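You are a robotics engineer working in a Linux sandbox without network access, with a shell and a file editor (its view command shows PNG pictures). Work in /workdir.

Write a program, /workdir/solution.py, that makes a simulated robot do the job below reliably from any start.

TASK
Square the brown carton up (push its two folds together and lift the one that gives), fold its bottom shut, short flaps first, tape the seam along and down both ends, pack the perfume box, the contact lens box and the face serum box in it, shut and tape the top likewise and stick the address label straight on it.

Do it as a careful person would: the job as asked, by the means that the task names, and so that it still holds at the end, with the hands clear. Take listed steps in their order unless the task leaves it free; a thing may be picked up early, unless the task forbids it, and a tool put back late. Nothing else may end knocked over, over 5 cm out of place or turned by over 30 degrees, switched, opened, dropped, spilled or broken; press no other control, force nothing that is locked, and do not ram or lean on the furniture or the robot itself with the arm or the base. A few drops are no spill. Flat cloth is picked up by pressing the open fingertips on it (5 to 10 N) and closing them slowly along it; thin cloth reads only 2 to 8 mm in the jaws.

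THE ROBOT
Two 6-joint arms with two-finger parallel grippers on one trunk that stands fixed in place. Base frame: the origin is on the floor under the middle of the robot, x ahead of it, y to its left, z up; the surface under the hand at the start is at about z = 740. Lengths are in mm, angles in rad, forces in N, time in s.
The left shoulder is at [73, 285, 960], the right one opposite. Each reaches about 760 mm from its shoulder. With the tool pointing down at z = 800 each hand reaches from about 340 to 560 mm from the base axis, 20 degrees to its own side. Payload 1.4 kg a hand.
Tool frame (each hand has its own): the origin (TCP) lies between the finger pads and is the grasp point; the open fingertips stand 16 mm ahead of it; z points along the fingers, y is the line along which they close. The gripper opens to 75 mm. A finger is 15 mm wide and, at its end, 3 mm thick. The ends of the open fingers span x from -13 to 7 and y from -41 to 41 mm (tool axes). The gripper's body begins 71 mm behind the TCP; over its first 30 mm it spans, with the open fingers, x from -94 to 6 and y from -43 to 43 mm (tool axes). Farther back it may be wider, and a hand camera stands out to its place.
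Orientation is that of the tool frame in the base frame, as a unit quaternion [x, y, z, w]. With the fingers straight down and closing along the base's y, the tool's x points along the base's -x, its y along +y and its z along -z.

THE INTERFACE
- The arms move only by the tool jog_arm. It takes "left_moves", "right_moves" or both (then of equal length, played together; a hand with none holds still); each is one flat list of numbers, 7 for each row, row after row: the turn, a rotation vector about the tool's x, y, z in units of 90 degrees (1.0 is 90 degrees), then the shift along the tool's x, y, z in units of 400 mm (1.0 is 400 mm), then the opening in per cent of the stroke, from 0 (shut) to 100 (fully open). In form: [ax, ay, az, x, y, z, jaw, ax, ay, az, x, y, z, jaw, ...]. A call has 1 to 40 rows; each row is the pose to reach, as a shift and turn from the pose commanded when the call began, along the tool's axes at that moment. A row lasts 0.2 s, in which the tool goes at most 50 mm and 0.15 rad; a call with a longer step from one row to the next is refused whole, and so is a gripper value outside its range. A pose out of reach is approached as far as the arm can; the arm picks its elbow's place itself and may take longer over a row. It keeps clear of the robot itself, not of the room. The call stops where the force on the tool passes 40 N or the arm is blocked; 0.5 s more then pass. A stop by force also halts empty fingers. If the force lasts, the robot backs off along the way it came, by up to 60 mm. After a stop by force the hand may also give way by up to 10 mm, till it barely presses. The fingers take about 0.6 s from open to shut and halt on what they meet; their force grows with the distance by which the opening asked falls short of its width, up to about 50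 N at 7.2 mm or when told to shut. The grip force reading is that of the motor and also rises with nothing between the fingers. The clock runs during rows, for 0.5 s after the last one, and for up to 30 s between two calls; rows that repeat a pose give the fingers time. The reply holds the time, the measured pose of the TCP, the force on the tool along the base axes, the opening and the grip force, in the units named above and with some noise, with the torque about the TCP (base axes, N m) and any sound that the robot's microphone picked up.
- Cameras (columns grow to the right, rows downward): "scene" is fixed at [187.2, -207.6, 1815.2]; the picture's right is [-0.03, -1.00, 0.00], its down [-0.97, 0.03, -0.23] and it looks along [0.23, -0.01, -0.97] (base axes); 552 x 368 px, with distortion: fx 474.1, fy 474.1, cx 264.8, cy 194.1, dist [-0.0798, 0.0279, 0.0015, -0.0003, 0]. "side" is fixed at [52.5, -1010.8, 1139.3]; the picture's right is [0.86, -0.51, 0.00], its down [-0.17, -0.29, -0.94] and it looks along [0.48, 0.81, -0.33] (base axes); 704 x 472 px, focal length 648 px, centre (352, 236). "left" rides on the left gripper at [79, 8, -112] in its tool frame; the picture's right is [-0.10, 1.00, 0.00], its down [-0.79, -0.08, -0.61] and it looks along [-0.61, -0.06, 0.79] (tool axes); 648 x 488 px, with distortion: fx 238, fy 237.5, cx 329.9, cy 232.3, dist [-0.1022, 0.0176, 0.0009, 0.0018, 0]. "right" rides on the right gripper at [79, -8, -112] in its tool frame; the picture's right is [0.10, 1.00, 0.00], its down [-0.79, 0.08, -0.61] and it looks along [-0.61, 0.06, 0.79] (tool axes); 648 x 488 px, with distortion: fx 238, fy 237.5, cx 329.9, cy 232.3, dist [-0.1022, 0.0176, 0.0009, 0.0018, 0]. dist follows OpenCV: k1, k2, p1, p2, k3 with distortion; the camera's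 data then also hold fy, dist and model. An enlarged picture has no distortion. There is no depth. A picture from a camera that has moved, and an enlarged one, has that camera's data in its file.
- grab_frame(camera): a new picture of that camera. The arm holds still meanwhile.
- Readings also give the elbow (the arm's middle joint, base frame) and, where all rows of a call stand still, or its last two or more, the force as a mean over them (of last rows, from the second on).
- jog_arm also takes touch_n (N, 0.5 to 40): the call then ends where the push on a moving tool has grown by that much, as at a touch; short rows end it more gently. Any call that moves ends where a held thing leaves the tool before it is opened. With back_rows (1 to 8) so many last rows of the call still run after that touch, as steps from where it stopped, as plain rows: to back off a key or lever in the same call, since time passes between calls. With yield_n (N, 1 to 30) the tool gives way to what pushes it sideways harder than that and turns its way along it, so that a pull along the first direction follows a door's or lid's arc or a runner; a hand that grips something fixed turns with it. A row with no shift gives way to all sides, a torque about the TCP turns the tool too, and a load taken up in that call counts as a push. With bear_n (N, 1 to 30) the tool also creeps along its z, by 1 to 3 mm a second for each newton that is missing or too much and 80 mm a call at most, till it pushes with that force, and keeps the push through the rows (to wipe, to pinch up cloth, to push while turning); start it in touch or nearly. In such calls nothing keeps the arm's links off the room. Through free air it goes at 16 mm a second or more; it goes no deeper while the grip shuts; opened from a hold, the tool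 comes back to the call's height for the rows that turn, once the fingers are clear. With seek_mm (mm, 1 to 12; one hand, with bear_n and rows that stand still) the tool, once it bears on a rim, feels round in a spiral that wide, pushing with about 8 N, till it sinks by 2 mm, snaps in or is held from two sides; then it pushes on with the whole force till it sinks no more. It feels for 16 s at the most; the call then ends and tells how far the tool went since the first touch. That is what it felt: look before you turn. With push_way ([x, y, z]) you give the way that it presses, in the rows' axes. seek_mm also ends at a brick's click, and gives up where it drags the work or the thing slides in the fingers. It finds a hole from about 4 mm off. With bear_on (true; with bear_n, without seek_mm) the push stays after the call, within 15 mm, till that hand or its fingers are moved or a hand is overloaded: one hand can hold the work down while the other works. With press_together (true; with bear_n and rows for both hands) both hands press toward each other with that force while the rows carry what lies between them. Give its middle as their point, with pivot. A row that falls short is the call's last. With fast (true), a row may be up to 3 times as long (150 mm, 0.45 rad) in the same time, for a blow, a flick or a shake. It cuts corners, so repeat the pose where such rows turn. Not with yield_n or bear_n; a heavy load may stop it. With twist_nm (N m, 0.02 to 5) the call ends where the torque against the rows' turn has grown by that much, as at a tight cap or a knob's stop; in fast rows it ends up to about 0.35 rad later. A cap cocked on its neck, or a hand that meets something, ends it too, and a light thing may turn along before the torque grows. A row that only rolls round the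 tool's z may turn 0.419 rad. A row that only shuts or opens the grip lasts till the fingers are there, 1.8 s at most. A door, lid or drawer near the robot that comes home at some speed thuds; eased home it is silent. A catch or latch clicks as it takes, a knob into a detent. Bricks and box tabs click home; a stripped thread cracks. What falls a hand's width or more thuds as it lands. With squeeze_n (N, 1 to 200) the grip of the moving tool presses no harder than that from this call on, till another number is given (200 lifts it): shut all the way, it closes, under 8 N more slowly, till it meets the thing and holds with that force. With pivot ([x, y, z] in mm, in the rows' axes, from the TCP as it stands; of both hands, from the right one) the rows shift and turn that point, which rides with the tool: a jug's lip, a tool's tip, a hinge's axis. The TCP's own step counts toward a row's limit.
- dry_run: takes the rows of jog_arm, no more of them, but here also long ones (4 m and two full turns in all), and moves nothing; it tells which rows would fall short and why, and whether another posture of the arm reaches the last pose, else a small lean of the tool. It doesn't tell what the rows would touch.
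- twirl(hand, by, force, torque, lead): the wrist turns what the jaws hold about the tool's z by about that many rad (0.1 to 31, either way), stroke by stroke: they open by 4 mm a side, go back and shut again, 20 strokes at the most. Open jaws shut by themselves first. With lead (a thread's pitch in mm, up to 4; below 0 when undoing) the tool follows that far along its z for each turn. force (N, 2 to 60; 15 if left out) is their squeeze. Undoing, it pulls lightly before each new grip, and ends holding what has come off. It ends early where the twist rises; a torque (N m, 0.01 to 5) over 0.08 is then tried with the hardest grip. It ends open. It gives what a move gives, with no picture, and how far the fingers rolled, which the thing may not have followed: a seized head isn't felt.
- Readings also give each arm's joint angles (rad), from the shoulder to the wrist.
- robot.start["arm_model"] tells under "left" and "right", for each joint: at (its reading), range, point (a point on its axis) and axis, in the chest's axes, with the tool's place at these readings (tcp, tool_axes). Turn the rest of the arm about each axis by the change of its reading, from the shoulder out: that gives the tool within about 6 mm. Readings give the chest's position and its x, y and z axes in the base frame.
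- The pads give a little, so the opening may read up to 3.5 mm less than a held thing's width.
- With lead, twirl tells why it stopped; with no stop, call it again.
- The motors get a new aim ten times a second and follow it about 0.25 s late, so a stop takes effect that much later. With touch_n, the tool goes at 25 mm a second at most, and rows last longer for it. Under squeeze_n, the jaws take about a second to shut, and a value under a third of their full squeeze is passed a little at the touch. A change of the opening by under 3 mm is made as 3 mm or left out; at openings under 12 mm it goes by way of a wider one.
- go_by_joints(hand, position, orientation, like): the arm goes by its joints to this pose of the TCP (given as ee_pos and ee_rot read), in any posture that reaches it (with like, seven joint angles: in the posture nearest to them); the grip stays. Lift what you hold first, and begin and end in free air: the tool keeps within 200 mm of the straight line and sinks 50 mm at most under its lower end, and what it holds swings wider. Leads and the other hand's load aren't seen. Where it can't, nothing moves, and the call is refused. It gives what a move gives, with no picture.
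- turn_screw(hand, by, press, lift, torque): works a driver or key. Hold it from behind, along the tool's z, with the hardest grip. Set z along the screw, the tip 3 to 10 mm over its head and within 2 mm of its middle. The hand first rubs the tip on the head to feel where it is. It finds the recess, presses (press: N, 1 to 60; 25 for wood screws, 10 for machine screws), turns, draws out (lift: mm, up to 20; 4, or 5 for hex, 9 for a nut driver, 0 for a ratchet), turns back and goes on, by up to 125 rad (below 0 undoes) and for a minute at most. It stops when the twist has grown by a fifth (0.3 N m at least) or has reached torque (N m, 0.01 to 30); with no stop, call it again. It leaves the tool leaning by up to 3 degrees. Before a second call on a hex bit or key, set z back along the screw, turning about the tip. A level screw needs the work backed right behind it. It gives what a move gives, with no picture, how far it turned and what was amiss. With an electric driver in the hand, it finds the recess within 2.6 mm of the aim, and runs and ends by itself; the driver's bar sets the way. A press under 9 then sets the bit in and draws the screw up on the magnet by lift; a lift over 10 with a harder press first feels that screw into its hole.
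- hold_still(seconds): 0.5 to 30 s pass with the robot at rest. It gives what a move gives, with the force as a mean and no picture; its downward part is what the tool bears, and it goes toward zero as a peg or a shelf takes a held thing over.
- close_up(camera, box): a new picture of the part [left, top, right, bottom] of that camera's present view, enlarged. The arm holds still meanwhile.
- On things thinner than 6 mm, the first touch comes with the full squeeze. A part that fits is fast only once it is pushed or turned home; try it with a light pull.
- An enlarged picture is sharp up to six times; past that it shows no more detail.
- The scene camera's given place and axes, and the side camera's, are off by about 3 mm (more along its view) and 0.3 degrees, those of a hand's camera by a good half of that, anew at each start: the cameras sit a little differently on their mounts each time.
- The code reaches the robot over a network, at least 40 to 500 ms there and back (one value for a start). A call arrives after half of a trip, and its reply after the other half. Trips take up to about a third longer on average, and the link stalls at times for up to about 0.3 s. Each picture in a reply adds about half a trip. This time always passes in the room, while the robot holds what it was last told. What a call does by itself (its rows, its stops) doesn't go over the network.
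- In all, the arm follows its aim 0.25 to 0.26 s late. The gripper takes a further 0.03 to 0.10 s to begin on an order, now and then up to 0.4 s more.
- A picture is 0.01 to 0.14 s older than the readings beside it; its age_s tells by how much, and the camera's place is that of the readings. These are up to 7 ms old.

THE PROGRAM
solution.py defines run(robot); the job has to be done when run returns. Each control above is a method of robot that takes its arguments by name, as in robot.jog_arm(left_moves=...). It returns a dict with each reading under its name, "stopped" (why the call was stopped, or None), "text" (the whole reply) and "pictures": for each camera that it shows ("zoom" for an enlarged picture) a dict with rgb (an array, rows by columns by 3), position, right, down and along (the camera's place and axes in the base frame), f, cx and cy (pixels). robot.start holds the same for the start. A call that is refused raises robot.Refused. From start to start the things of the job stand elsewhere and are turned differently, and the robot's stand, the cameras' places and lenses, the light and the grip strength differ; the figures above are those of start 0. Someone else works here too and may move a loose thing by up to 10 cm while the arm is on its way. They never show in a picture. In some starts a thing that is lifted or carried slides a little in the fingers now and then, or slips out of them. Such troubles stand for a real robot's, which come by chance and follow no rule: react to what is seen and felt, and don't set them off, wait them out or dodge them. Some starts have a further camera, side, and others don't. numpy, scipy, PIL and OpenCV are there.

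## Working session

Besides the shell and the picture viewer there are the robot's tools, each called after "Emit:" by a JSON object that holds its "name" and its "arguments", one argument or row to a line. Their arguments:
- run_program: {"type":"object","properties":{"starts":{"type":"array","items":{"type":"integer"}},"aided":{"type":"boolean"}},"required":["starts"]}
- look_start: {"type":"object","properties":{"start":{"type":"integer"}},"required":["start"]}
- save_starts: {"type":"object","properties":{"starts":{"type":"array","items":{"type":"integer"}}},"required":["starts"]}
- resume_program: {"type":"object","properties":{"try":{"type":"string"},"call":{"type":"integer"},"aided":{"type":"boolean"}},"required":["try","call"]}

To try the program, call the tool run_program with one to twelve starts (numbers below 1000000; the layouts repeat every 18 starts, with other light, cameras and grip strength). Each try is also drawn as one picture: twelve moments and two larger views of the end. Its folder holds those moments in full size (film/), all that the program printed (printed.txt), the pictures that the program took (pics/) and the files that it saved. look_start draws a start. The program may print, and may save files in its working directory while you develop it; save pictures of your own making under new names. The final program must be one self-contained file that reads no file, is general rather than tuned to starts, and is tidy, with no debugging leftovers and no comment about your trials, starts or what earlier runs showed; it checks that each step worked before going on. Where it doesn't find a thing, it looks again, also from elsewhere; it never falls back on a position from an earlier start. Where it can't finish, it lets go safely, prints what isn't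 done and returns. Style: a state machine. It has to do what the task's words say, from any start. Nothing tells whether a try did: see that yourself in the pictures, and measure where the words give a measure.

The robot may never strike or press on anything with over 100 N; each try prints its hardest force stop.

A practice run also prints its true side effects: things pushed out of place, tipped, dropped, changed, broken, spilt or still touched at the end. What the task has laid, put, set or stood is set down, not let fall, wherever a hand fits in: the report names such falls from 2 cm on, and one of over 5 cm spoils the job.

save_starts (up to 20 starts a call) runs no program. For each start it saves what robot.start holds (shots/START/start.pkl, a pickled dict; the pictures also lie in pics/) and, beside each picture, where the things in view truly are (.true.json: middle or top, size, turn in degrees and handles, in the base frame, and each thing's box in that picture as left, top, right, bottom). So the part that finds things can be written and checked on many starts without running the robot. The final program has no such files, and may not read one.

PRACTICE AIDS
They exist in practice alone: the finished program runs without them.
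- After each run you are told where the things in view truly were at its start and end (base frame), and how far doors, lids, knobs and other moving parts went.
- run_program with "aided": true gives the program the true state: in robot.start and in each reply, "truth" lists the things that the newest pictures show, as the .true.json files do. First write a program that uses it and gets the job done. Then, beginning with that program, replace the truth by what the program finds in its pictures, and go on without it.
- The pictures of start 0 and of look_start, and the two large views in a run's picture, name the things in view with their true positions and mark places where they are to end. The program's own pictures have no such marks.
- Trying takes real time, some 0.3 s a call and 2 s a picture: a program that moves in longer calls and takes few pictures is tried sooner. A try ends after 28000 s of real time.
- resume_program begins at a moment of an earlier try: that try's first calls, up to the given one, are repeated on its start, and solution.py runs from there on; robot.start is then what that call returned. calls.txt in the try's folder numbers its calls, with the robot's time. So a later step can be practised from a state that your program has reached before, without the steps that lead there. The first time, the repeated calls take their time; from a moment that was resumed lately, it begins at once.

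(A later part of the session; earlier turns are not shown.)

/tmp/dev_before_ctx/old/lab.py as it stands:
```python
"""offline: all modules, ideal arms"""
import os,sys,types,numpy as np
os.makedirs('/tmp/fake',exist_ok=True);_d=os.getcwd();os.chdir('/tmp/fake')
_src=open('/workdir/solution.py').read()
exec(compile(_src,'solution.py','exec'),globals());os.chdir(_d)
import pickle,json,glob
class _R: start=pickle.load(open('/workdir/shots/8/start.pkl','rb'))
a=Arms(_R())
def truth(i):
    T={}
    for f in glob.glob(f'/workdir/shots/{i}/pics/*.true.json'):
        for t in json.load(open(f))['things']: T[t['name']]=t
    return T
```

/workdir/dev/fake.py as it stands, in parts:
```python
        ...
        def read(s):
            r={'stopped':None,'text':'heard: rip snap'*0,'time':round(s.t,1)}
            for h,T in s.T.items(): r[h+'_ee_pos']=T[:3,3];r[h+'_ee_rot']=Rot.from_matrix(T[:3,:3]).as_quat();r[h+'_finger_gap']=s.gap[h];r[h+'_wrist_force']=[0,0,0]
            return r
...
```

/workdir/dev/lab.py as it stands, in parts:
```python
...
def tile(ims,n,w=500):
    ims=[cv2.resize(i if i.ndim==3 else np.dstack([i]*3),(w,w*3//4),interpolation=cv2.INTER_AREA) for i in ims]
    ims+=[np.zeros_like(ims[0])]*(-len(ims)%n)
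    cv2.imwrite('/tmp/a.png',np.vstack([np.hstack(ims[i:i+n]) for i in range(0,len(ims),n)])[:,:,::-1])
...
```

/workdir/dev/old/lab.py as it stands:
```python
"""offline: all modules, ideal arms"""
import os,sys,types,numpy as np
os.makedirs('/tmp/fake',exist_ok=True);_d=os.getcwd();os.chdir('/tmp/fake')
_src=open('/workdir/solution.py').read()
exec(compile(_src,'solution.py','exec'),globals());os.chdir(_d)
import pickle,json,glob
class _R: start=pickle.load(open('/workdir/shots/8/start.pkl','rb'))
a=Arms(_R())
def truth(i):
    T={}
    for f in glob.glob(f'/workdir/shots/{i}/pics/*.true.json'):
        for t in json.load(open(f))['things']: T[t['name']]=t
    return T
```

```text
truly, at the start (base frame, mm): brown carton middle [400.0, -65.0, 742.0], turned -90.0 degrees; perfume box middle [387.0, 112.0, 758.0], turned 179.0 degrees; brown carton inside top [355.0, -65.0, 818.0], turned -90.0 degrees; contact lens box middle [488.0, 273.0, 753.0], turned 177.0 degrees; face serum box middle [404.0, 296.0, 757.0], turned -89.0 degrees; address label middle [498.0, 150.0, 815.0], turned -90.0 degrees; brown carton left bottom flap middle [315.0, -35.0, 748.0], turned to 0.0 degrees (shut 90.0, open 0.0); brown carton front bottom flap middle [311.0, -65.0, 742.0], turned to 0.0 degrees (shut 90.0, open 0.0); brown carton left wall middle [400.0, -35.0, 748.0], turned to 2.0 degrees (shut 90.0, open 0.0); brown carton back bottom flap middle [311.0, -215.0, 751.0], turned to 0.0 degrees (shut 90.0, open 0.0); brown carton right bottom flap middle [315.0, -245.0, 744.0], turned to -0.0 degrees (shut 90.0, open 0.0); brown carton back wall middle [400.0, -215.0, 751.0], turned to 178.0 degrees (shut 90.0, open 0.0); brown carton left top flap middle [485.0, -35.0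, 748.0], turned to 0.0 degrees (shut 90.0, open 0.0); brown carton right wall middle [400.0, -245.0, 744.0], turned to 2.0 degrees (shut 90.0, open 0.0); brown carton front top flap middle [489.0, -65.0, 742.0], turned to 0.0 degrees (shut 90.0, open 0.0); brown carton back top flap middle [489.0, -215.0, 751.0], turned to 0.0 degrees (shut 90.0, open 0.0)
truly, at the end (base frame, mm): brown carton middle [419.0, -96.0, 792.0], turned -53.0 degrees; perfume box middle [369.0, -145.0, 765.0], turned -51.0 degrees; brown carton inside top [358.0, -143.0, 748.0], turned -53.0 degrees; contact lens box middle [323.0, -176.0, 760.0], turned -57.0 degrees; face serum box middle [408.0, -113.0, 764.0], turned -52.0 degrees; address label middle [337.0, -172.0, 845.0], turned -142.0 degrees; red tape gun middle [423.0, -481.0, 769.0], turned 11.0 degrees
truly, parts that move: brown carton left bottom flap turns from 90 (shut) to 0 (open) degrees: 0 at the start, 0 to 140.6 on the way, 89.7 at the end; brown carton front bottom flap turns from 90 (shut) to 0 (open) degrees: 0 at the start, -25.2 to 90.3 on the way, 90 at the end; brown carton left wall turns from 90 (shut) to 0 (open) degrees: 2 at the start, 2 to 135 on the way, 88.8 at the end; brown carton back bottom flap turns from 90 (shut) to 0 (open) degrees: 0 at the start, -15.8 to 90.3 on the way, 90 at the end; brown carton right bottom flap turns from 90 (shut) to 0 (open) degrees: -0 at the start, -0 to 146.8 on the way, 89.7 at the end; brown carton back wall turns from 90 (shut) to 0 (open) degrees: 178 at the start, 45 to 178 on the way, 91.2 at the end; brown carton left top flap turns from 90 (shut) to 0 (open) degrees: 0 at the start, -1.3 to 137.6 on the way, 89.9 at the end; brown carton right wall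 turns from 90 (shut) to 0 (open) degrees: 2 at the start, 2 to 135 on the way, 88.8 at the end
pack: the boxes in the carton leave no room

start 7011: the program ran to its end; ended at 1742 s after 1047 calls; force stops 0; side effects: none; picture: runs/102_start7011/film.png
truly, at the start (base frame, mm): brown carton middle [379.0, -207.0, 742.0], turned -80.0 degrees; perfume box middle [392.0, 32.0, 758.0], turned -9.0 degrees; brown carton inside top [335.0, -214.0, 818.0], turned -80.0 degrees; contact lens box middle [308.0, 148.0, 753.0], turned 18.0 degrees; face serum box middle [498.0, 141.0, 757.0], turned -77.0 degrees; address label middle [508.0, -18.0, 815.0], turned -83.0 degrees; brown carton left wall middle [374.0, -177.0, 748.0], turned to 2.0 degrees (shut 90.0, open 0.0); brown carton left bottom flap middle [290.0, -192.0, 748.0], turned to 0.0 degrees (shut 90.0, open 0.0); brown carton front bottom flap middle [292.0, -222.0, 742.0], turned to 0.0 degrees (shut 90.0, open 0.0); brown carton back wall middle [405.0, -354.0, 751.0], turned to 178.0 degrees (shut 90.0, open 0.0); brown carton back bottom flap middle [317.0, -370.0, 751.0], turned to 0.0 degrees (shut 90.0, open 0.0); brown carton left top flap middle [458.0, -162.0, 748.0], turned to 0.0 degrees (shut 90.0, open 0.0); brown carton front top flap middle [467.0, -191.0, 742.0], turned to 0.0 degrees (shut 90.0, open 0.0); brown carton right wall middle [410.0, -384.0, 744.0], turned to 2.0 degrees (shut 90.0, open 0.0); brown carton right bottom flap middle [327.0, -398.0, 744.0], turned to -0.0 degrees (shut 90.0, open 0.0); brown carton back top flap middle [493.0, -339.0, 751.0], turned to 0.0 degrees (shut 90.0, open 0.0)
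truly, at the end (base frame, mm): brown carton middle [458.0, -249.0, 792.0], turned -86.0 degrees; perfume box middle [387.0, -262.0, 765.0], turned 95.0 degrees; brown carton inside top [382.0, -255.0, 748.0], turned -86.0 degrees; contact lens box middle [330.0, -269.0, 760.0], turned 94.0 degrees; face serum box middle [440.0, -259.0, 764.0], turned -86.0 degrees; address label middle [340.0, -269.0, 845.0], turned -176.0 degrees; brown carton right wall middle [390.0, -363.0, 792.0], turned to 89.0 degrees (shut 90.0, open 0.0); brown carton right top flap middle [386.0, -325.0, 839.0], turned to 90.7 degrees (shut 90.0, open 0.0); red tape gun middle [473.0, -604.0, 769.0], turned -8.0 degrees; brown carton back top flap middle [343.0, -260.0, 843.0], turned to 90.3 degrees (shut 90.0, open 0.0); brown carton back wall middle [305.0, -263.0, 792.0], turned to 91.0 degrees (shut 90.0, open 0.0); brown carton right bottom flap middle [386.0, -325.0, 745.0], turned to 89.7 degrees (shut 90.0, open 0.0); brown carton back bottom flap middle [343.0, -260.0, 742.0], turned to 90.0 degrees (shut 90.0, open 0.0); folded pyjama top middle [420.0, 897.0, 771.0], turned -89.0 degrees; brown carton front top flap middle [420.0, -252.0, 843.0], turned to 90.2 degrees (shut 90.0, open 0.0)
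truly, parts that move: brown carton left wall turns from 90 (shut) to 0 (open) degrees: 2 at the start, 2 to 135 on the way, 89 at the end; brown carton left bottom flap turns from 90 (shut) to 0 (open) degrees: 0 at the start, 0 to 137.8 on the way, 89.7 at the end; brown carton front bottom flap turns from 90 (shut) to 0 (open) degrees: 0 at the start, -26.6 to 90.3 on the way, 90 at the end; brown carton back wall turns from 90 (shut) to 0 (open) degrees: 178 at the start, 45 to 178 on the way, 91 at the end; brown carton back bottom flap turns from 90 (shut) to 0 (open) degrees: 0 at the start, -16.2 to 90.3 on the way, 90 at the end; brown carton left top flap turns from 90 (shut) to 0 (open) degrees: 0 at the start, -1.5 to 137.6 on the way, 90 at the end; brown carton front top flap turns from 90 (shut) to 0 (open) degrees: 0 at the start, -32.1 to 90.3 on the way, 90.2 at the end; brown carton right wall turns from 90 (shut) to 0 (open) degrees: 2 at the start, 2 to 135 on the way, 89 at the end
tape: stopped in row 6 (right hand): the held thing left the tool

start 7013: the program ran to its end; ended at 1879 s after 985 calls; force stops 0; side effects: none; picture: runs/102_start7013/film.png
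truly, at the start (base frame, mm): brown carton middle [441.0, -174.0, 742.0], turned -86.0 degrees; perfume box middle [399.0, 2.0, 758.0], turned -91.0 degrees; brown carton inside top [396.0, -178.0, 818.0], turned -86.0 degrees; contact lens box middle [464.0, 203.0, 753.0], turned -175.0 degrees; face serum box middle [294.0, 295.0, 757.0], turned 16.0 degrees; address label middle [498.0, 100.0, 815.0], turned -90.0 degrees; brown carton left bottom flap middle [354.0, -151.0, 748.0], turned to 0.0 degrees (shut 90.0, open 0.0); brown carton front bottom flap middle [352.0, -181.0, 742.0], turned to 0.0 degrees (shut 90.0, open 0.0); brown carton left wall middle [438.0, -144.0, 748.0], turned to 2.0 degrees (shut 90.0, open 0.0); brown carton back bottom flap middle [363.0, -330.0, 751.0], turned to 0.0 degrees (shut 90.0, open 0.0); brown carton left top flap middle [523.0, -138.0, 748.0], turned to 0.0 degrees (shut 90.0, open 0.0); brown carton front top flap middle [529.0, -168.0, 742.0], turned to 0.0 degrees (shut 90.0, open 0.0); brown carton back wall middle [452.0, -324.0, 751.0], turned to 178.0 degrees (shut 90.0, open 0.0); brown carton right bottom flap middle [369.0, -360.0, 744.0], turned to -0.0 degrees (shut 90.0, open 0.0); brown carton right wall middle [454.0, -354.0, 744.0], turned to 2.0 degrees (shut 90.0, open 0.0); brown carton back top flap middle [540.0, -317.0, 751.0], turned to 0.0 degrees (shut 90.0, open 0.0)
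truly, at the end (base frame, mm): brown carton middle [417.0, -188.0, 792.0], turned -51.0 degrees; perfume box middle [371.0, -240.0, 765.0], turned 132.0 degrees; brown carton inside top [357.0, -236.0, 748.0], turned -51.0 degrees; contact lens box middle [320.0, -273.0, 760.0], turned -51.0 degrees; face serum box middle [411.0, -212.0, 763.0], turned 129.0 degrees; address label middle [338.0, -269.0, 845.0], turned -141.0 degrees; red tape gun middle [423.0, -525.0, 769.0], turned 10.0 degrees; brown carton back wall middle [299.0, -286.0, 792.0], turned to 90.9 degrees (shut 90.0, open 0.0); brown carton back top flap middle [328.0, -262.0, 843.0], turned to 90.2 degrees (shut 90.0, open 0.0); brown carton right top flap middle [400.0, -291.0, 839.0], turned to 89.9 degrees (shut 90.0, open 0.0); brown carton right wall middle [425.0, -321.0, 792.0], turned to 89.1 degrees (shut 90.0, open 0.0); brown carton back bottom flap middle [328.0, -262.0, 742.0], turned to 90.0 degrees (shut 90.0, open 0.0)
truly, parts that move: brown carton left bottom flap turns from 90 (shut) to 0 (open) degrees: 0 at the start, 0 to 139.9 on the way, 89.7 at the end; brown carton front bottom flap turns from 90 (shut) to 0 (open) degrees: 0 at the start, -25.2 to 90.3 on the way, 90 at the end; brown carton left wall turns from 90 (shut) to 0 (open) degrees: 2 at the start, 2 to 135 on the way, 89.1 at the end; brown carton back bottom flap turns from 90 (shut) to 0 (open) degrees: 0 at the start, -15 to 90.3 on the way, 90 at the end; brown carton left top flap turns from 90 (shut) to 0 (open) degrees: 0 at the start, -0.5 to 140.1 on the way, 89.9 at the end; brown carton front top flap turns from 90 (shut) to 0 (open) degrees: 0 at the start, -21.4 to 90.3 on the way, 90.2 at the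 end; brown carton back wall turns from 90 (shut) to 0 (open) degrees: 178 at the start, 45 to 178 on the way, 90.9 at the end; brown carton right bottom flap turns from 90 (shut) to 0 (open) degrees: -0 at the start, -0.8 to 146.6 on the way, 89.7 at the end

start 7015: the program ran to its end; ended at 1595 s after 939 calls; force stops 0; side effects: none; picture: runs/102_start7015/film.png
truly, at the start (base frame, mm): brown carton middle [391.0, -84.0, 742.0], turned -94.0 degrees; perfume box middle [283.0, 91.0, 758.0], turned 157.0 degrees; brown carton inside top [347.0, -81.0, 818.0], turned -94.0 degrees; contact lens box middle [262.0, 260.0, 753.0], turned -52.0 degrees; face serum box middle [423.0, 329.0, 757.0], turned -43.0 degrees; address label middle [500.0, 161.0, 815.0], turned -72.0 degrees; brown carton left bottom flap middle [308.0, -48.0, 748.0], turned to 0.0 degrees (shut 90.0, open 0.0); brown carton front bottom flap middle [302.0, -78.0, 742.0], turned to 0.0 degrees (shut 90.0, open 0.0); brown carton left wall middle [393.0, -54.0, 748.0], turned to 2.0 degrees (shut 90.0, open 0.0); brown carton back bottom flap middle [292.0, -228.0, 751.0], turned to 0.0 degrees (shut 90.0, open 0.0); brown carton right bottom flap middle [294.0, -258.0, 744.0], turned to -0.0 degrees (shut 90.0, open 0.0); brown carton back wall middle [381.0, -234.0, 751.0], turned to 178.0 degrees (shut 90.0, open 0.0); brown carton left top flap middle [478.0, -60.0, 748.0], turned to 0.0 degrees (shut 90.0, open 0.0); label feeder middle [532.0, 171.0, 777.0], turned -72.0 degrees; brown carton front top flap middle [480.0, -90.0, 742.0], turned to 0.0 degrees (shut 90.0, open 0.0); brown carton right wall middle [379.0, -264.0, 744.0], turned to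 2.0 degrees (shut 90.0, open 0.0)
truly, at the end (base frame, mm): brown carton middle [445.0, -116.0, 792.0], turned -63.0 degrees; perfume box middle [386.0, -154.0, 765.0], turned 117.0 degrees; brown carton inside top [377.0, -152.0, 748.0], turned -63.0 degrees; contact lens box middle [333.0, -182.0, 760.0], turned 118.0 degrees; face serum box middle [427.0, -128.0, 764.0], turned 119.0 degrees; address label middle [346.0, -173.0, 845.0], turned -152.0 degrees; red tape gun middle [429.0, -475.0, 769.0], turned 3.0 degrees
truly, parts that move: brown carton left bottom flap turns from 90 (shut) to 0 (open) degrees: 0 at the start, 0 to 140.6 on the way, 89.7 at the end; brown carton front bottom flap turns from 90 (shut) to 0 (open) degrees: 0 at the start, -26.2 to 90.3 on the way, 90 at the end; brown carton left wall turns from 90 (shut) to 0 (open) degrees: 2 at the start, 2 to 135 on the way, 89.6 at the end; brown carton back bottom flap turns from 90 (shut) to 0 (open) degrees: 0 at the start, -13.9 to 90.3 on the way, 90 at the end; brown carton right bottom flap turns from 90 (shut) to 0 (open) degrees: -0 at the start, -0 to 143.6 on the way, 89.7 at the end; brown carton back wall turns from 90 (shut) to 0 (open) degrees: 178 at the start, 45 to 178 on the way, 90.4 at the end; brown carton left top flap turns from 90 (shut) to 0 (open) degrees: 0 at the start, -0.6 to 141.7 on the way, 89.9 at the end; brown carton front top flap turns from 90 (shut) to 0 (open) degrees: 0 at the start, -24.1 to 90.3 on the way, 90.2 at the end

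start 7017: the program ran to its end; ended at 1632 s after 964 calls; force stops 0; side effects: none; picture: runs/102_start7017/film.png
truly, at the start (base frame, mm): brown carton middle [387.0, -120.0, 742.0], turned -83.0 degrees; perfume box middle [371.0, 71.0, 758.0], turned -76.0 degrees; brown carton inside top [342.0, -126.0, 818.0], turned -83.0 degrees; contact lens box middle [436.0, 280.0, 753.0], turned -6.0 degrees; face serum box middle [272.0, 127.0, 757.0], turned -149.0 degrees; address label middle [519.0, 78.0, 815.0], turned -68.0 degrees; brown carton left bottom flap middle [299.0, -100.0, 748.0], turned to 0.0 degrees (shut 90.0, open 0.0); brown carton front bottom flap middle [299.0, -131.0, 742.0], turned to 0.0 degrees (shut 90.0, open 0.0); brown carton left wall middle [383.0, -90.0, 748.0], turned to 2.0 degrees (shut 90.0, open 0.0); label feeder middle [550.0, 91.0, 777.0], turned -68.0 degrees; brown carton back bottom flap middle [316.0, -280.0, 751.0], turned to 0.0 degrees (shut 90.0, open 0.0); brown carton left top flap middle [467.0, -80.0, 748.0], turned to 0.0 degrees (shut 90.0, open 0.0); brown carton back wall middle [405.0, -269.0, 751.0], turned to 178.0 degrees (shut 90.0, open 0.0); brown carton right bottom flap middle [324.0, -309.0, 744.0], turned to -0.0 degrees (shut 90.0, open 0.0); brown carton front top flap middle [475.0, -110.0, 742.0], turned to 0.0 degrees (shut 90.0, open 0.0); brown carton right wall middle [408.0, -299.0, 744.0], turned to 2.0 degrees (shut 90.0, open 0.0)
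truly, at the end (base frame, mm): brown carton middle [449.0, -221.0, 792.0], turned -63.0 degrees; perfume box middle [389.0, -262.0, 765.0], turned 120.0 degrees; brown carton inside top [381.0, -256.0, 748.0], turned -63.0 degrees; contact lens box middle [333.0, -280.0, 760.0], turned 117.0 degrees; face serum box middle [430.0, -230.0, 764.0], turned -61.0 degrees; address label middle [354.0, -282.0, 845.0], turned -152.0 degrees; red tape gun middle [403.0, -520.0, 769.0], turned 7.0 degrees; brown carton back wall middle [314.0, -294.0, 792.0], turned to 91.2 degrees (shut 90.0, open 0.0); brown carton back top flap middle [347.0, -277.0, 843.0], turned to 90.2 degrees (shut 90.0, open 0.0); brown carton right top flap middle [412.0, -319.0, 839.0], turned to 89.9 degrees (shut 90.0, open 0.0); brown carton right wall middle [430.0, -353.0, 792.0], turned to 88.8 degrees (shut 90.0, open 0.0); brown carton right bottom flap middle [412.0, -319.0, 745.0], turned to 89.7 degrees (shut 90.0, open 0.0); brown carton back bottom flap middle [347.0, -277.0, 742.0], turned to 90.0 degrees (shut 90.0, open 0.0)
truly, parts that move: brown carton left bottom flap turns from 90 (shut) to 0 (open) degrees: 0 at the start, 0 to 139.5 on the way, 89.7 at the end; brown carton front bottom flap turns from 90 (shut) to 0 (open) degrees: 0 at the start, -25.2 to 90.3 on the way, 90 at the end; brown carton left wall turns from 90 (shut) to 0 (open) degrees: 2 at the start, 2 to 130.5 on the way, 88.8 at the end; brown carton back bottom flap turns from 90 (shut) to 0 (open) degrees: 0 at the start, -15.3 to 90.3 on the way, 90 at the end; brown carton left top flap turns from 90 (shut) to 0 (open) degrees: 0 at the start, -1.5 to 140.6 on the way, 89.9 at the end; brown carton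 back wall turns from 90 (shut) to 0 (open) degrees: 178 at the start, 49.5 to 178 on the way, 91.2 at the end; brown carton right bottom flap turns from 90 (shut) to 0 (open) degrees: -0 at the start, -0 to 145 on the way, 89.7 at the end; brown carton front top flap turns from 90 (shut) to 0 (open) degrees: 0 at the start, -24.7 to 90.3 on the way, 90.2 at the end

start 7019: the program ran to its end; ended at 408 s after 241 calls; force stops 0; side effects: none; picture: runs/102_start7019/film.png
truly, at the start (base frame, mm): brown carton middle [449.0, -274.0, 742.0], turned -55.0 degrees; perfume box middle [331.0, -109.0, 758.0], turned 164.0 degrees; brown carton inside top [413.0, -299.0, 818.0], turned -55.0 degrees; contact lens box middle [344.0, 150.0, 753.0], turned 179.0 degrees; face serum box middle [427.0, -46.0, 757.0], turned 95.0 degrees; address label middle [533.0, -17.0, 815.0], turned -108.0 degrees; brown carton left bottom flap middle [362.0, -298.0, 748.0], turned to 0.0 degrees (shut 90.0, open 0.0); brown carton front bottom flap middle [376.0, -325.0, 742.0], turned to 0.1 degrees (shut 90.0, open 0.0); brown carton left wall middle [432.0, -249.0, 748.0], turned to 2.0 degrees (shut 90.0, open 0.0); brown carton left top flap middle [502.0, -201.0, 748.0], turned to 0.0 degrees (shut 90.0, open 0.0); brown carton front top flap middle [522.0, -223.0, 742.0], turned to 0.0 degrees (shut 90.0, open 0.0); brown carton back bottom flap middle [462.0, -448.0, 751.0], turned to 0.0 degrees (shut 90.0, open 0.0); brown carton back wall middle [535.0, -397.0, 751.0], turned to 178.0 degrees (shut 90.0, open 0.0); brown carton right bottom flap middle [482.0, -470.0, 744.0], turned to -0.0 degrees (shut 90.0, open 0.0); brown carton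 right wall middle [552.0, -422.0, 744.0], turned to 2.0 degrees (shut 90.0, open 0.0); brown carton back top flap middle [608.0, -346.0, 751.0], turned to -0.1 degrees (shut 90.0, open 0.0)
truly, at the end (base frame, mm): brown carton middle [489.0, 398.0, 891.0], turned 0.0 degrees; perfume box middle [434.0, 240.0, 758.0], turned 100.0 degrees; contact lens box middle [344.0, 150.0, 753.0], turned 179.0 degrees; face serum box middle [340.0, 220.0, 757.0], turned -179.0 degrees; address label middle [533.0, -17.0, 815.0], turned -108.0 degrees; brown carton left bottom flap middle [392.0, 499.0, 837.0], turned to 0.8 degrees (shut 90.0, open 0.0); brown carton left wall middle [391.0, 416.0, 817.0], turned to 83.2 degrees (shut 90.0, open 0.0); brown carton front bottom flap middle [489.0, 485.0, 912.0], turned to 0.7 degrees (shut 90.0, open 0.0); red tape gun middle [425.0, -702.0, 769.0], turned 12.0 degrees; brown carton left top flap middle [385.0, 335.0, 796.0], turned to -10.3 degrees (shut 90.0, open 0.0); folded pyjama top middle [420.0, 847.0, 771.0], turned -89.0 degrees; folded pyjama top middle [411.0, 850.0, 750.0], turned -91.0 degrees; brown carton back bottom flap middle [507.0, 522.0, 762.0], turned to -4.0 degrees (shut 90.0, open 0.0); brown carton back wall middle [507.0, 435.0, 743.0], turned to 96.8 degrees (shut 90.0, open 0.0); brown carton front top flap middle [490.0, 312.0, 870.0], turned to -0.6 degrees (shut 90.0, open 0.0)
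truly, parts that move: brown carton left bottom flap turns from 90 (shut) to 0 (open) degrees: 0 at the start, -1.9 to 0.8 on the way, 0.8 at the end; brown carton front bottom flap turns from 90 (shut) to 0 (open) degrees: 0.1 at the start, 0.1 to 0.7 on the way, 0.7 at the end; brown carton left wall turns from 90 (shut) to 0 (open) degrees: 2 at the start, 2 to 135 on the way, 83.2 at the end; brown carton left top flap turns from 90 (shut) to 0 (open) degrees: 0 at the start, -23.7 to 0 on the way, -10.3 at the end; brown carton front top flap turns from 90 (shut) to 0 (open) degrees: 0 at the start, -0.6 to 5.6 on the way, -0.6 at the end; brown carton back bottom flap turns from 90 (shut) to 0 (open) degrees: 0 at the start, -16.5 to 0 on the way, -4 at the end; brown carton back wall turns from 90 (shut) to 0 (open) degrees: 178 at the start, 45 to 178 on the way, 96.8 at the end; brown carton right bottom flap turns from 90 (shut) to 0 (open) degrees: -0 at the start, -0 to -0 on the way, 0 at the end
stand_up: the left hand can't reach that far
```

```bash
cd /workdir; echo 7019; sed -n '/^lay_ready/,$p' runs/102_start7019/log.txt | cut -c1-210 | tail -42; echo; echo 7008; grep -v "calibrat" runs/102_start7008/log.txt | head -24 | cut -c1-200
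```

```text
7019
  . place 350 -240 L yaw 8 skew 2 [0 0 0 0] 8
  . slid [-2.3  3.8 -4.3] [-7.   3.1  4.6]
lay_ready n=143 t=192 cpu=16
  . flat [ 334.9 -167.7] 5.5 0.72
square n=148 t=200 cpu=18
  . touch [-113.4  -20.7   -0.3] [266.8 -18.6   3.2]
  . pushed 9.3 19 [-109.6  -21.9    3. ] [231.9 -22.4   9.5] 21.1
  . fold 35 [153.5  31.6] [13.2  0.7  2.4]
  . fold 95 [150.   94.8] [1.9 4.7 8.8]
  . fold 136 [148.2 133.8] [ 5.5  1.  18.6]
  . seen 336 -156 L yaw 5 skew 93 [0 0 0 0] 0.97
stand_up n=201 t=279 cpu=20
  . place 340 -160 S yaw -8 skew 93 [0 0 0 0] 0.3
  . by flap left [30 55 55  1] 2.3
  . carried [  1.3 -31.4  47.5]
!! stand_up the left hand can't reach that far ['stand', 'carry_by_flap', 'move', 'follow', 'play'] 207
  . TROUBLE stand_up the left hand can't reach that far
  . seen 294 -167 L yaw -1 skew 105 [0 0 0 0] 0.06
  . seen 284 -203 L yaw -20 skew 110 [0 0 0 0] 0.06
  . seen 383 86 L yaw -10 skew 98 [0 0 0 0] 0.0
  . seen 412 115 L yaw -15 skew 95 [0 0 0 0] 0.06
  . seen 459 358 S yaw -43 skew 87 [0 3 1 0] 0.51
!! look_anew I can't make out how the carton stands ['see', 'see'] 218
  . seen 294 -169 L yaw -1 skew 106 [0 0 0 0] 0.06
  . seen 284 -216 L yaw -20 skew 110 [0 0 0 0] 0.06
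  . seen 383 74 L yaw -10 skew 98 [0 0 0 0] 0.0
  . seen 414 110 L yaw -14 skew 96 [0 0 0 0] 0.07
  . seen 454 364 S yaw -40 skew 90 [ 0 31  7  0] 0.52
!! look_anew I can't make out how the carton stands ['see', 'see'] 225
  . seen 294 -170 L yaw -2 skew 105 [0 0 0 0] 0.06
  . seen 290 -202 L yaw -20 skew 109 [0 0 0 0] 0.06
  . seen 374 90 L yaw -10 skew 98 [0 0 0 0] 0.0
  . seen 400 115 L yaw -19 skew 94 [0 0 0 0] 0.05
  . seen 452 362 S yaw -43 skew 93 [0 0 5 0] 0.49
!! look_anew I can't make out how the carton stands ['see', 'see'] 232
  . seen 294 -169 L yaw -1 skew 106 [0 0 0 0] 0.06
  . seen 277 -233 L yaw -20 skew 106 [0 0 0 0] 0.06
  . seen 382 56 L yaw -10 skew 98 [0 0 0 0] 0.0
  . seen 410 103 L yaw -15 skew 96 [0 0 0 0] 0.08
  . seen 435 369 U yaw -31 skew 98 [-11   0   0   0] 0.55
!! look_anew I can't make out how the carton stands ['see', 'see'] 239
END 388.4 taping the bottom, packing the face serum box, packing the contact lens box, packing the perfume box, taping the top, the label, putting the tape gun back

7008
find_flat n=0 t=0 cpu=1
  . flat [ 344.1 -183.1] -5.1 0.48
  . flat [ 312.4 -174.1] 0.23 0.44
  . flat [ 312.7 -173.8] 0.28 0.44
  . flat [ 315.  -181.5] -0.23 0.49
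  . flat [ 319.5 -189.6] -0.73 0.49
  . flat [ 322.4 -194.3] -1.1 0.5
  . flat [ 324.9 -195.7] -1.2 0.55
clear_table n=201 t=532 cpu=31
  . aside contact lens box left [10  0  1  0] [385. 215.] 4
  . good contact lens box [-2.4  4.5] [48. 22. 13.] 0.5 1.0 0.94
  . good contact lens box [0.3 1. ] [48. 22. 13.] 0.49 1.0 1.0
!! clear_table the contact lens box isn't where it was ['put_aside', 'take', 'pick'] 209
  . TROUBLE clear_table the contact lens box isn't where it was
  . flat [ 324.9 -196. ] -1.2 0.55
clear_table n=269 t=736 cpu=40
  . aside contact lens box left [10  0  1  0] [385. 215.] 4
  . good contact lens box [-2.5  4.5] [48. 22. 13.] 0.63 1.0 0.95
  . good contact lens box [0.3 0.9] [48. 22. 13.] 0.49 1.0 1.0
!! clear_table the contact lens box isn't where it was ['put_aside', 'take', 'pick'] 277
  . TROUBLE clear_table the contact lens box isn't where it was
  . flat [ 325.2 -196.4] -1.3 0.54
clear_table n=337 t=939 cpu=50
  . aside contact lens box left [10  0  1  0] [385. 215.] 4
```

```bash
cd /workdir; cat dev/turn.py
```

```text
# ---------------------------------------------------------------- carrying the carton between the fingertips

TIP_CORNERS = np.array([(x, y, 16) for x in (-8, 5) for y in (-3, 3)], float)
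CLAMP = 14.0


def at_wall(hand, point, yaw, half, lean, way):
    """Shut fingertips so far to the hand's side of a point, on the level axis that is turned by yaw."""
    far, left = rot(Z, yaw * DEG + 1e-9).T[:2]
    own = SIDE[hand] * left
    away = own * np.cos(way * DEG) - far * np.sin(way * DEG)
    R = leaning(away, lean, np.cross(Z, away) * SIDE[hand])
    corner = TIP_CORNERS[np.argmax(TIP_CORNERS @ R.T @ (1e-3 * R[:, 0] - own))]
    return placed(R, point + own * half, corner)


def clamping(arms, hand, T, yaw, force):
    return arms.exerting(hand, T, (TIP, -force * SIDE[hand] * rot(Z, yaw * DEG + 1e-9)[:, 1]))


def tumbled(K):
    """The carton with its near side turned up."""
    return K.set_down(turned(K.T, K.left, np.pi / 2, K.middle))


def carry_way(K, N):
    """The carton's states on the way from K to N, and the point in it that the fingertips' axis goes through.

    To lay the carton down, that axis is near one long wall: the carton's own weight tips it while it is lifted,
    and it comes down on the arc round its lid's lower edge.
    """
    stations = [K.moved(*(K.middle + s * (N.middle - K.middle))[:2], K.yaw + s * (N.yaw - K.yaw)) for s in (0, 0.5, 1)]
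    if K.lying == N.lying:
        return [K, *[M.copy(shifted(M.T, 20 * Z)) for M in stations], N], K.T[:3, :3].T @ (28 * Z)
    hub = K.T[:3, :3].T @ (-38 * K.far - 6 * Z)
    edge = N.middle - (WALL_HALF[0] + FLAP) * N.far - HALF[2] * Z
    landing = [N.copy(turned(N.T, N.left, 1e-9 - a * DEG, edge)) for a in (30, 20, 10, 0)]
    first, last = apply(K.T, hub) + 15 * K.far, apply(landing[0].T, hub) + 8 * Z
    first[2] = last[2]
    hanging = [K.copy(placed(rot(M.left, tilt * DEG) @ M.T[:3, :3], first + s * (last - first), hub))
               for M, s, tilt in zip(stations, (0, 0.5, 1), (55, 80, 80))]
    return [K, *hanging, *landing], hub


def carry_posture(arms, K, N, hand, boxes, across):
    """For carrying the carton from K to N by its short walls, or across by its long ones; at(station, gap, force)."""
    way, hub = carry_way(K, N)

    def at(option, n, gap=0, force=0):
        yaw = way[n].yaw - 90 * np.sign(K.yaw) * across
        T = at_wall(hand, apply(way[n].T, hub), yaw, HALF[2 * across] + gap, *option)
        return clamping(arms, hand, T, yaw, force) if force else T

    def steps(at):
        return ([(at(n, 22), boxes + way[n].panels(), []) for n in (0, -1)]
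                + [(at(n), boxes, way[n].panels()) for n in (0, 2, -1)]
                + [(at(n, 0, CLAMP), [], []) for n in (1, 3)])

    return choose(arms, hand, at, choices((42, 48, 36, 55, 62), (15, 0, 30, 45, -15, 60)), steps, 0, 8)


def carry_postures(arms, K, N, boxes):
    """Both hands' postures: on the long walls only where the carton is turned too far for the short ones."""
    def spare(postures):
        return min(posture.spare for posture in postures.values())

    usual = {h: carry_posture(arms, K, N, h, boxes, False) for h in HANDS}
    if spare(usual) >= 0 or abs(K.yaw) < 45 or N.lying:
        return usual
    return max(usual, {h: carry_posture(arms, K, N, h, boxes, True) for h in HANDS}, key=spare)


def carry_spare(arms, K, N, boxes):
    room = min(carton_room(M, boxes) for M in carry_way(K, N)[0][1:])
    return min(room - 3, *(posture.spare - 2 for posture in carry_postures(arms, K, N, boxes).values()))


def carry(arms, K, N, boxes):
    """Lifts the carton between the two hands and sets it down as N."""
    way, _ = carry_way(K, N)
    at = {h: need(posture, "carry the carton") for h, posture in carry_postures(arms, K, N, boxes).items()}

    def go(stations, force, speed, gap=0):
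        arms.follow({h: [at[h](n, gap, force) for n in stations] for h in HANDS}, speed, 0.4)

    for hand in HANDS:
        arms.grip(hand, 0, squeeze_n=200)
        arms.travel(hand, at[hand](0, 22), boxes + K.panels(), keep=12)
    go([0], 0, 40)
    go([0], CLAMP, 30)
    go([1], CLAMP, 30)
    go([2, 3], CLAMP, 70)
    go(range(4, len(way)), CLAMP, 40)
    go([-1], 0, 40)
    go([-1], 0, 50, 22)

# ---------------------------------------------------------------- standing the open carton up by a flap

HOOK_BEND = 22.0


def flap_way(K, N, pitch):
    """The carton's states, as (carton, bend of the pinched flap): tipped on its far edge by a finger, then carried."""
    if K.lying:
        end = -int(np.sign(K.T[:3, 1] @ K.far))
        crease, _, way, out = K.flap(-end, K.facing(-Z))
        edge = apply(K.T, crease + FLAP * way * (abs(way[1]) > 0.5) + BOARD / 2 * out)
        tilt = max(pitch - HOOK_BEND, 1)
        hooked = [(K.copy(turned(K.T, K.left, a * DEG + 1e-9, edge)), a - pitch) for a in (0, tilt / 2, tilt)]
    else:
        hooked, tilt = [(K, 0)] * 3, 90
    way = []
    for s in (0.02, 0.12, 0.25, 0.4, 0.55, 0.7, 0.85, 1):
        M = K.set_down(blend(hooked[-1][0].T, N.T, s))
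        way.append((M.copy(shifted(M.T, 9 * Z)), min(0, tilt + s * (90 - tilt) - pitch)))
    return hooked + way + [(N, 0)]


def flap_room(way, boxes):
    """The carton's room on such a way, less what it may stray from it once it has left its place."""
    late = [M for M, _ in way[6:11]]
    late += [A.copy(blend(A.T, B.T, 0.5)) for A, B in zip(late, late[1:]) if way[0][0].lying]
    return min(*(carton_room(M, boxes) - 3 for M, _ in way[2:6]), *(carton_room(M, boxes) - (16 if way[0][0].lying else 6) for M in late))


def flap_posture(arms, K, N, hand, boxes):
    """A pinch on a long flap that takes the carton from K to N; at(station, back)."""
    end, i = N.upper, N.facing(N.far if K.lying else -N.far)
    ways = {pitch: flap_way(K, N, pitch) for pitch in ((30, 40, 50) if K.lying else (0,))}
    rooms = {pitch: flap_room(way, boxes) for pitch, way in ways.items()}
    pitches = [pitch for pitch in ways if rooms[pitch] >= min(0, max(rooms.values()))]

    def at(option, n, back=0):
        pitch, lean, aside, flip = option
        M, bend = ways[pitch][n]
        angle = K.flaps[end][i] + (bend * DEG if n > 2 else 0)
        crease, along, way, out = M.flap(end, i, angle)
        rim = crease + way * FLAP
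        _, _, way, out = M.flap(end, i, K.flaps[end][i] + bend * DEG)
        own = along * np.sign(M.T[:3, :3] @ along @ K.left) * SIDE[hand]
        z = -way * np.cos(lean * DEG) - own * np.sin(lean * DEG)
        under = (20, 28, 28)[n] if n < 3 and K.lying else 0
        return M.T @ placed(frame(z, flip * own), rim + way * (back - 28) + own * aside + out * under)

    def steps(at):
        stations = [(0, 55)] + [(n, 0) for n in (0, 2, 4, 6, 8, 10, 11)] + [(11, 45)]
        return [(at(n, back), boxes, ways[at.args[0][0]][n][0].without((end, i))) for n, back in stations]

    if rooms[pitches[0]] < -10:
        return Posture(rooms[pitches[0]], None)
    found = choose(arms, hand, at, choices(pitches, (35, 45, 25, 55), (40, 55, 20), (1, -1)), steps, 50, 10)
    return Posture(min(found.spare, rooms[found.at.args[0][0]] + 4), found.at)


def flap_spare(arms, K, N, boxes):
    return max(flap_posture(arms, K, N, h, boxes).spare for h in HANDS) - 2


def carry_by_flap(arms, K, N, boxes):
    """Takes the open carton by a long flap and stands it down as N."""
    postures = {h: flap_posture(arms, K, N, h, boxes) for h in HANDS}
    hand = max(HANDS, key=lambda h: postures[h].spare)
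    at = need(postures[hand], "take the carton by a flap")
    note("by flap", hand, at.args[0], postures[hand].spare)
    arms.grip(hand, 60, squeeze_n=200)
    arms.travel(hand, at(0, 55), boxes + K.panels(), keep=10)
    arms.move(hand, at(0), at(1), at(2), speed=50)
    arms.grip(hand, 0, squeeze_n=30)
    if not 0.6 < arms.gap(hand) < 6:
        raise Trouble(f"the {hand} hand didn't get hold of the flap")
    arms.move(hand, *[at(n) for n in range(3, 11)], speed=70, spin=0.4)
    note("carried", arms.miss(hand))
    back = np.zeros(3)
    if arms.miss(hand)[2] > 15:
        back = -35 * N.far
        arms.move(hand, shifted(at(10), 70 * Z), shifted(at(10), 70 * Z + back), shifted(at(10), back), speed=50)
    arms.move(hand, shifted(at(11), back), speed=25)
    note("down", arms.miss(hand), arms.force(hand))
    arms.grip(hand, 40, squeeze_n=200)
    arms.move(hand, shifted(at(11, 45), back), speed=60)
```

```bash
cd /workdir; ls runs/102_start7019/v*; sed -n 201,218p runs/102_start7019/calls.txt | tr '\n' ';'; cat > /tmp/v.py <<'E'
exec(open('/workdir/dev/lab.py').read())
fs=sorted(glob.glob('runs/102_start7019/v*'));fs=[f for f in fs if 'see' in f][-1:]+[f for f in fs if 'trouble' in f or 'end' in f]
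tile([cv2.imread(f)[:,:,::-1] for f in fs],3,520)
E
python3 /tmp/v.py
```

```text
runs/102_start7019/v001_see.png
runs/102_start7019/v002_trouble.png
runs/102_start7019/v003_trouble.png
runs/102_start7019/v004_end.png
runs/102_start7019/v005_end.png
201 279.4 s close_up;202 290.4 s jog_arm;203 297.2 s jog_arm;204 297.3 s close_up;205 300.5 s jog_arm;206 303.7 s jog_arm;207 308.3 s jog_arm;208 308.4 s close_up;209 308.6 s close_up;210 309.6 s jog_arm;211 311.8 s jog_arm;212 312.8 s jog_arm;213 318.5 s jog_arm;214 318.6 s close_up;215 321.1 s close_up;216 322.8 s close_up;217 327.7 s close_up;218 329.9 s close_up;
```

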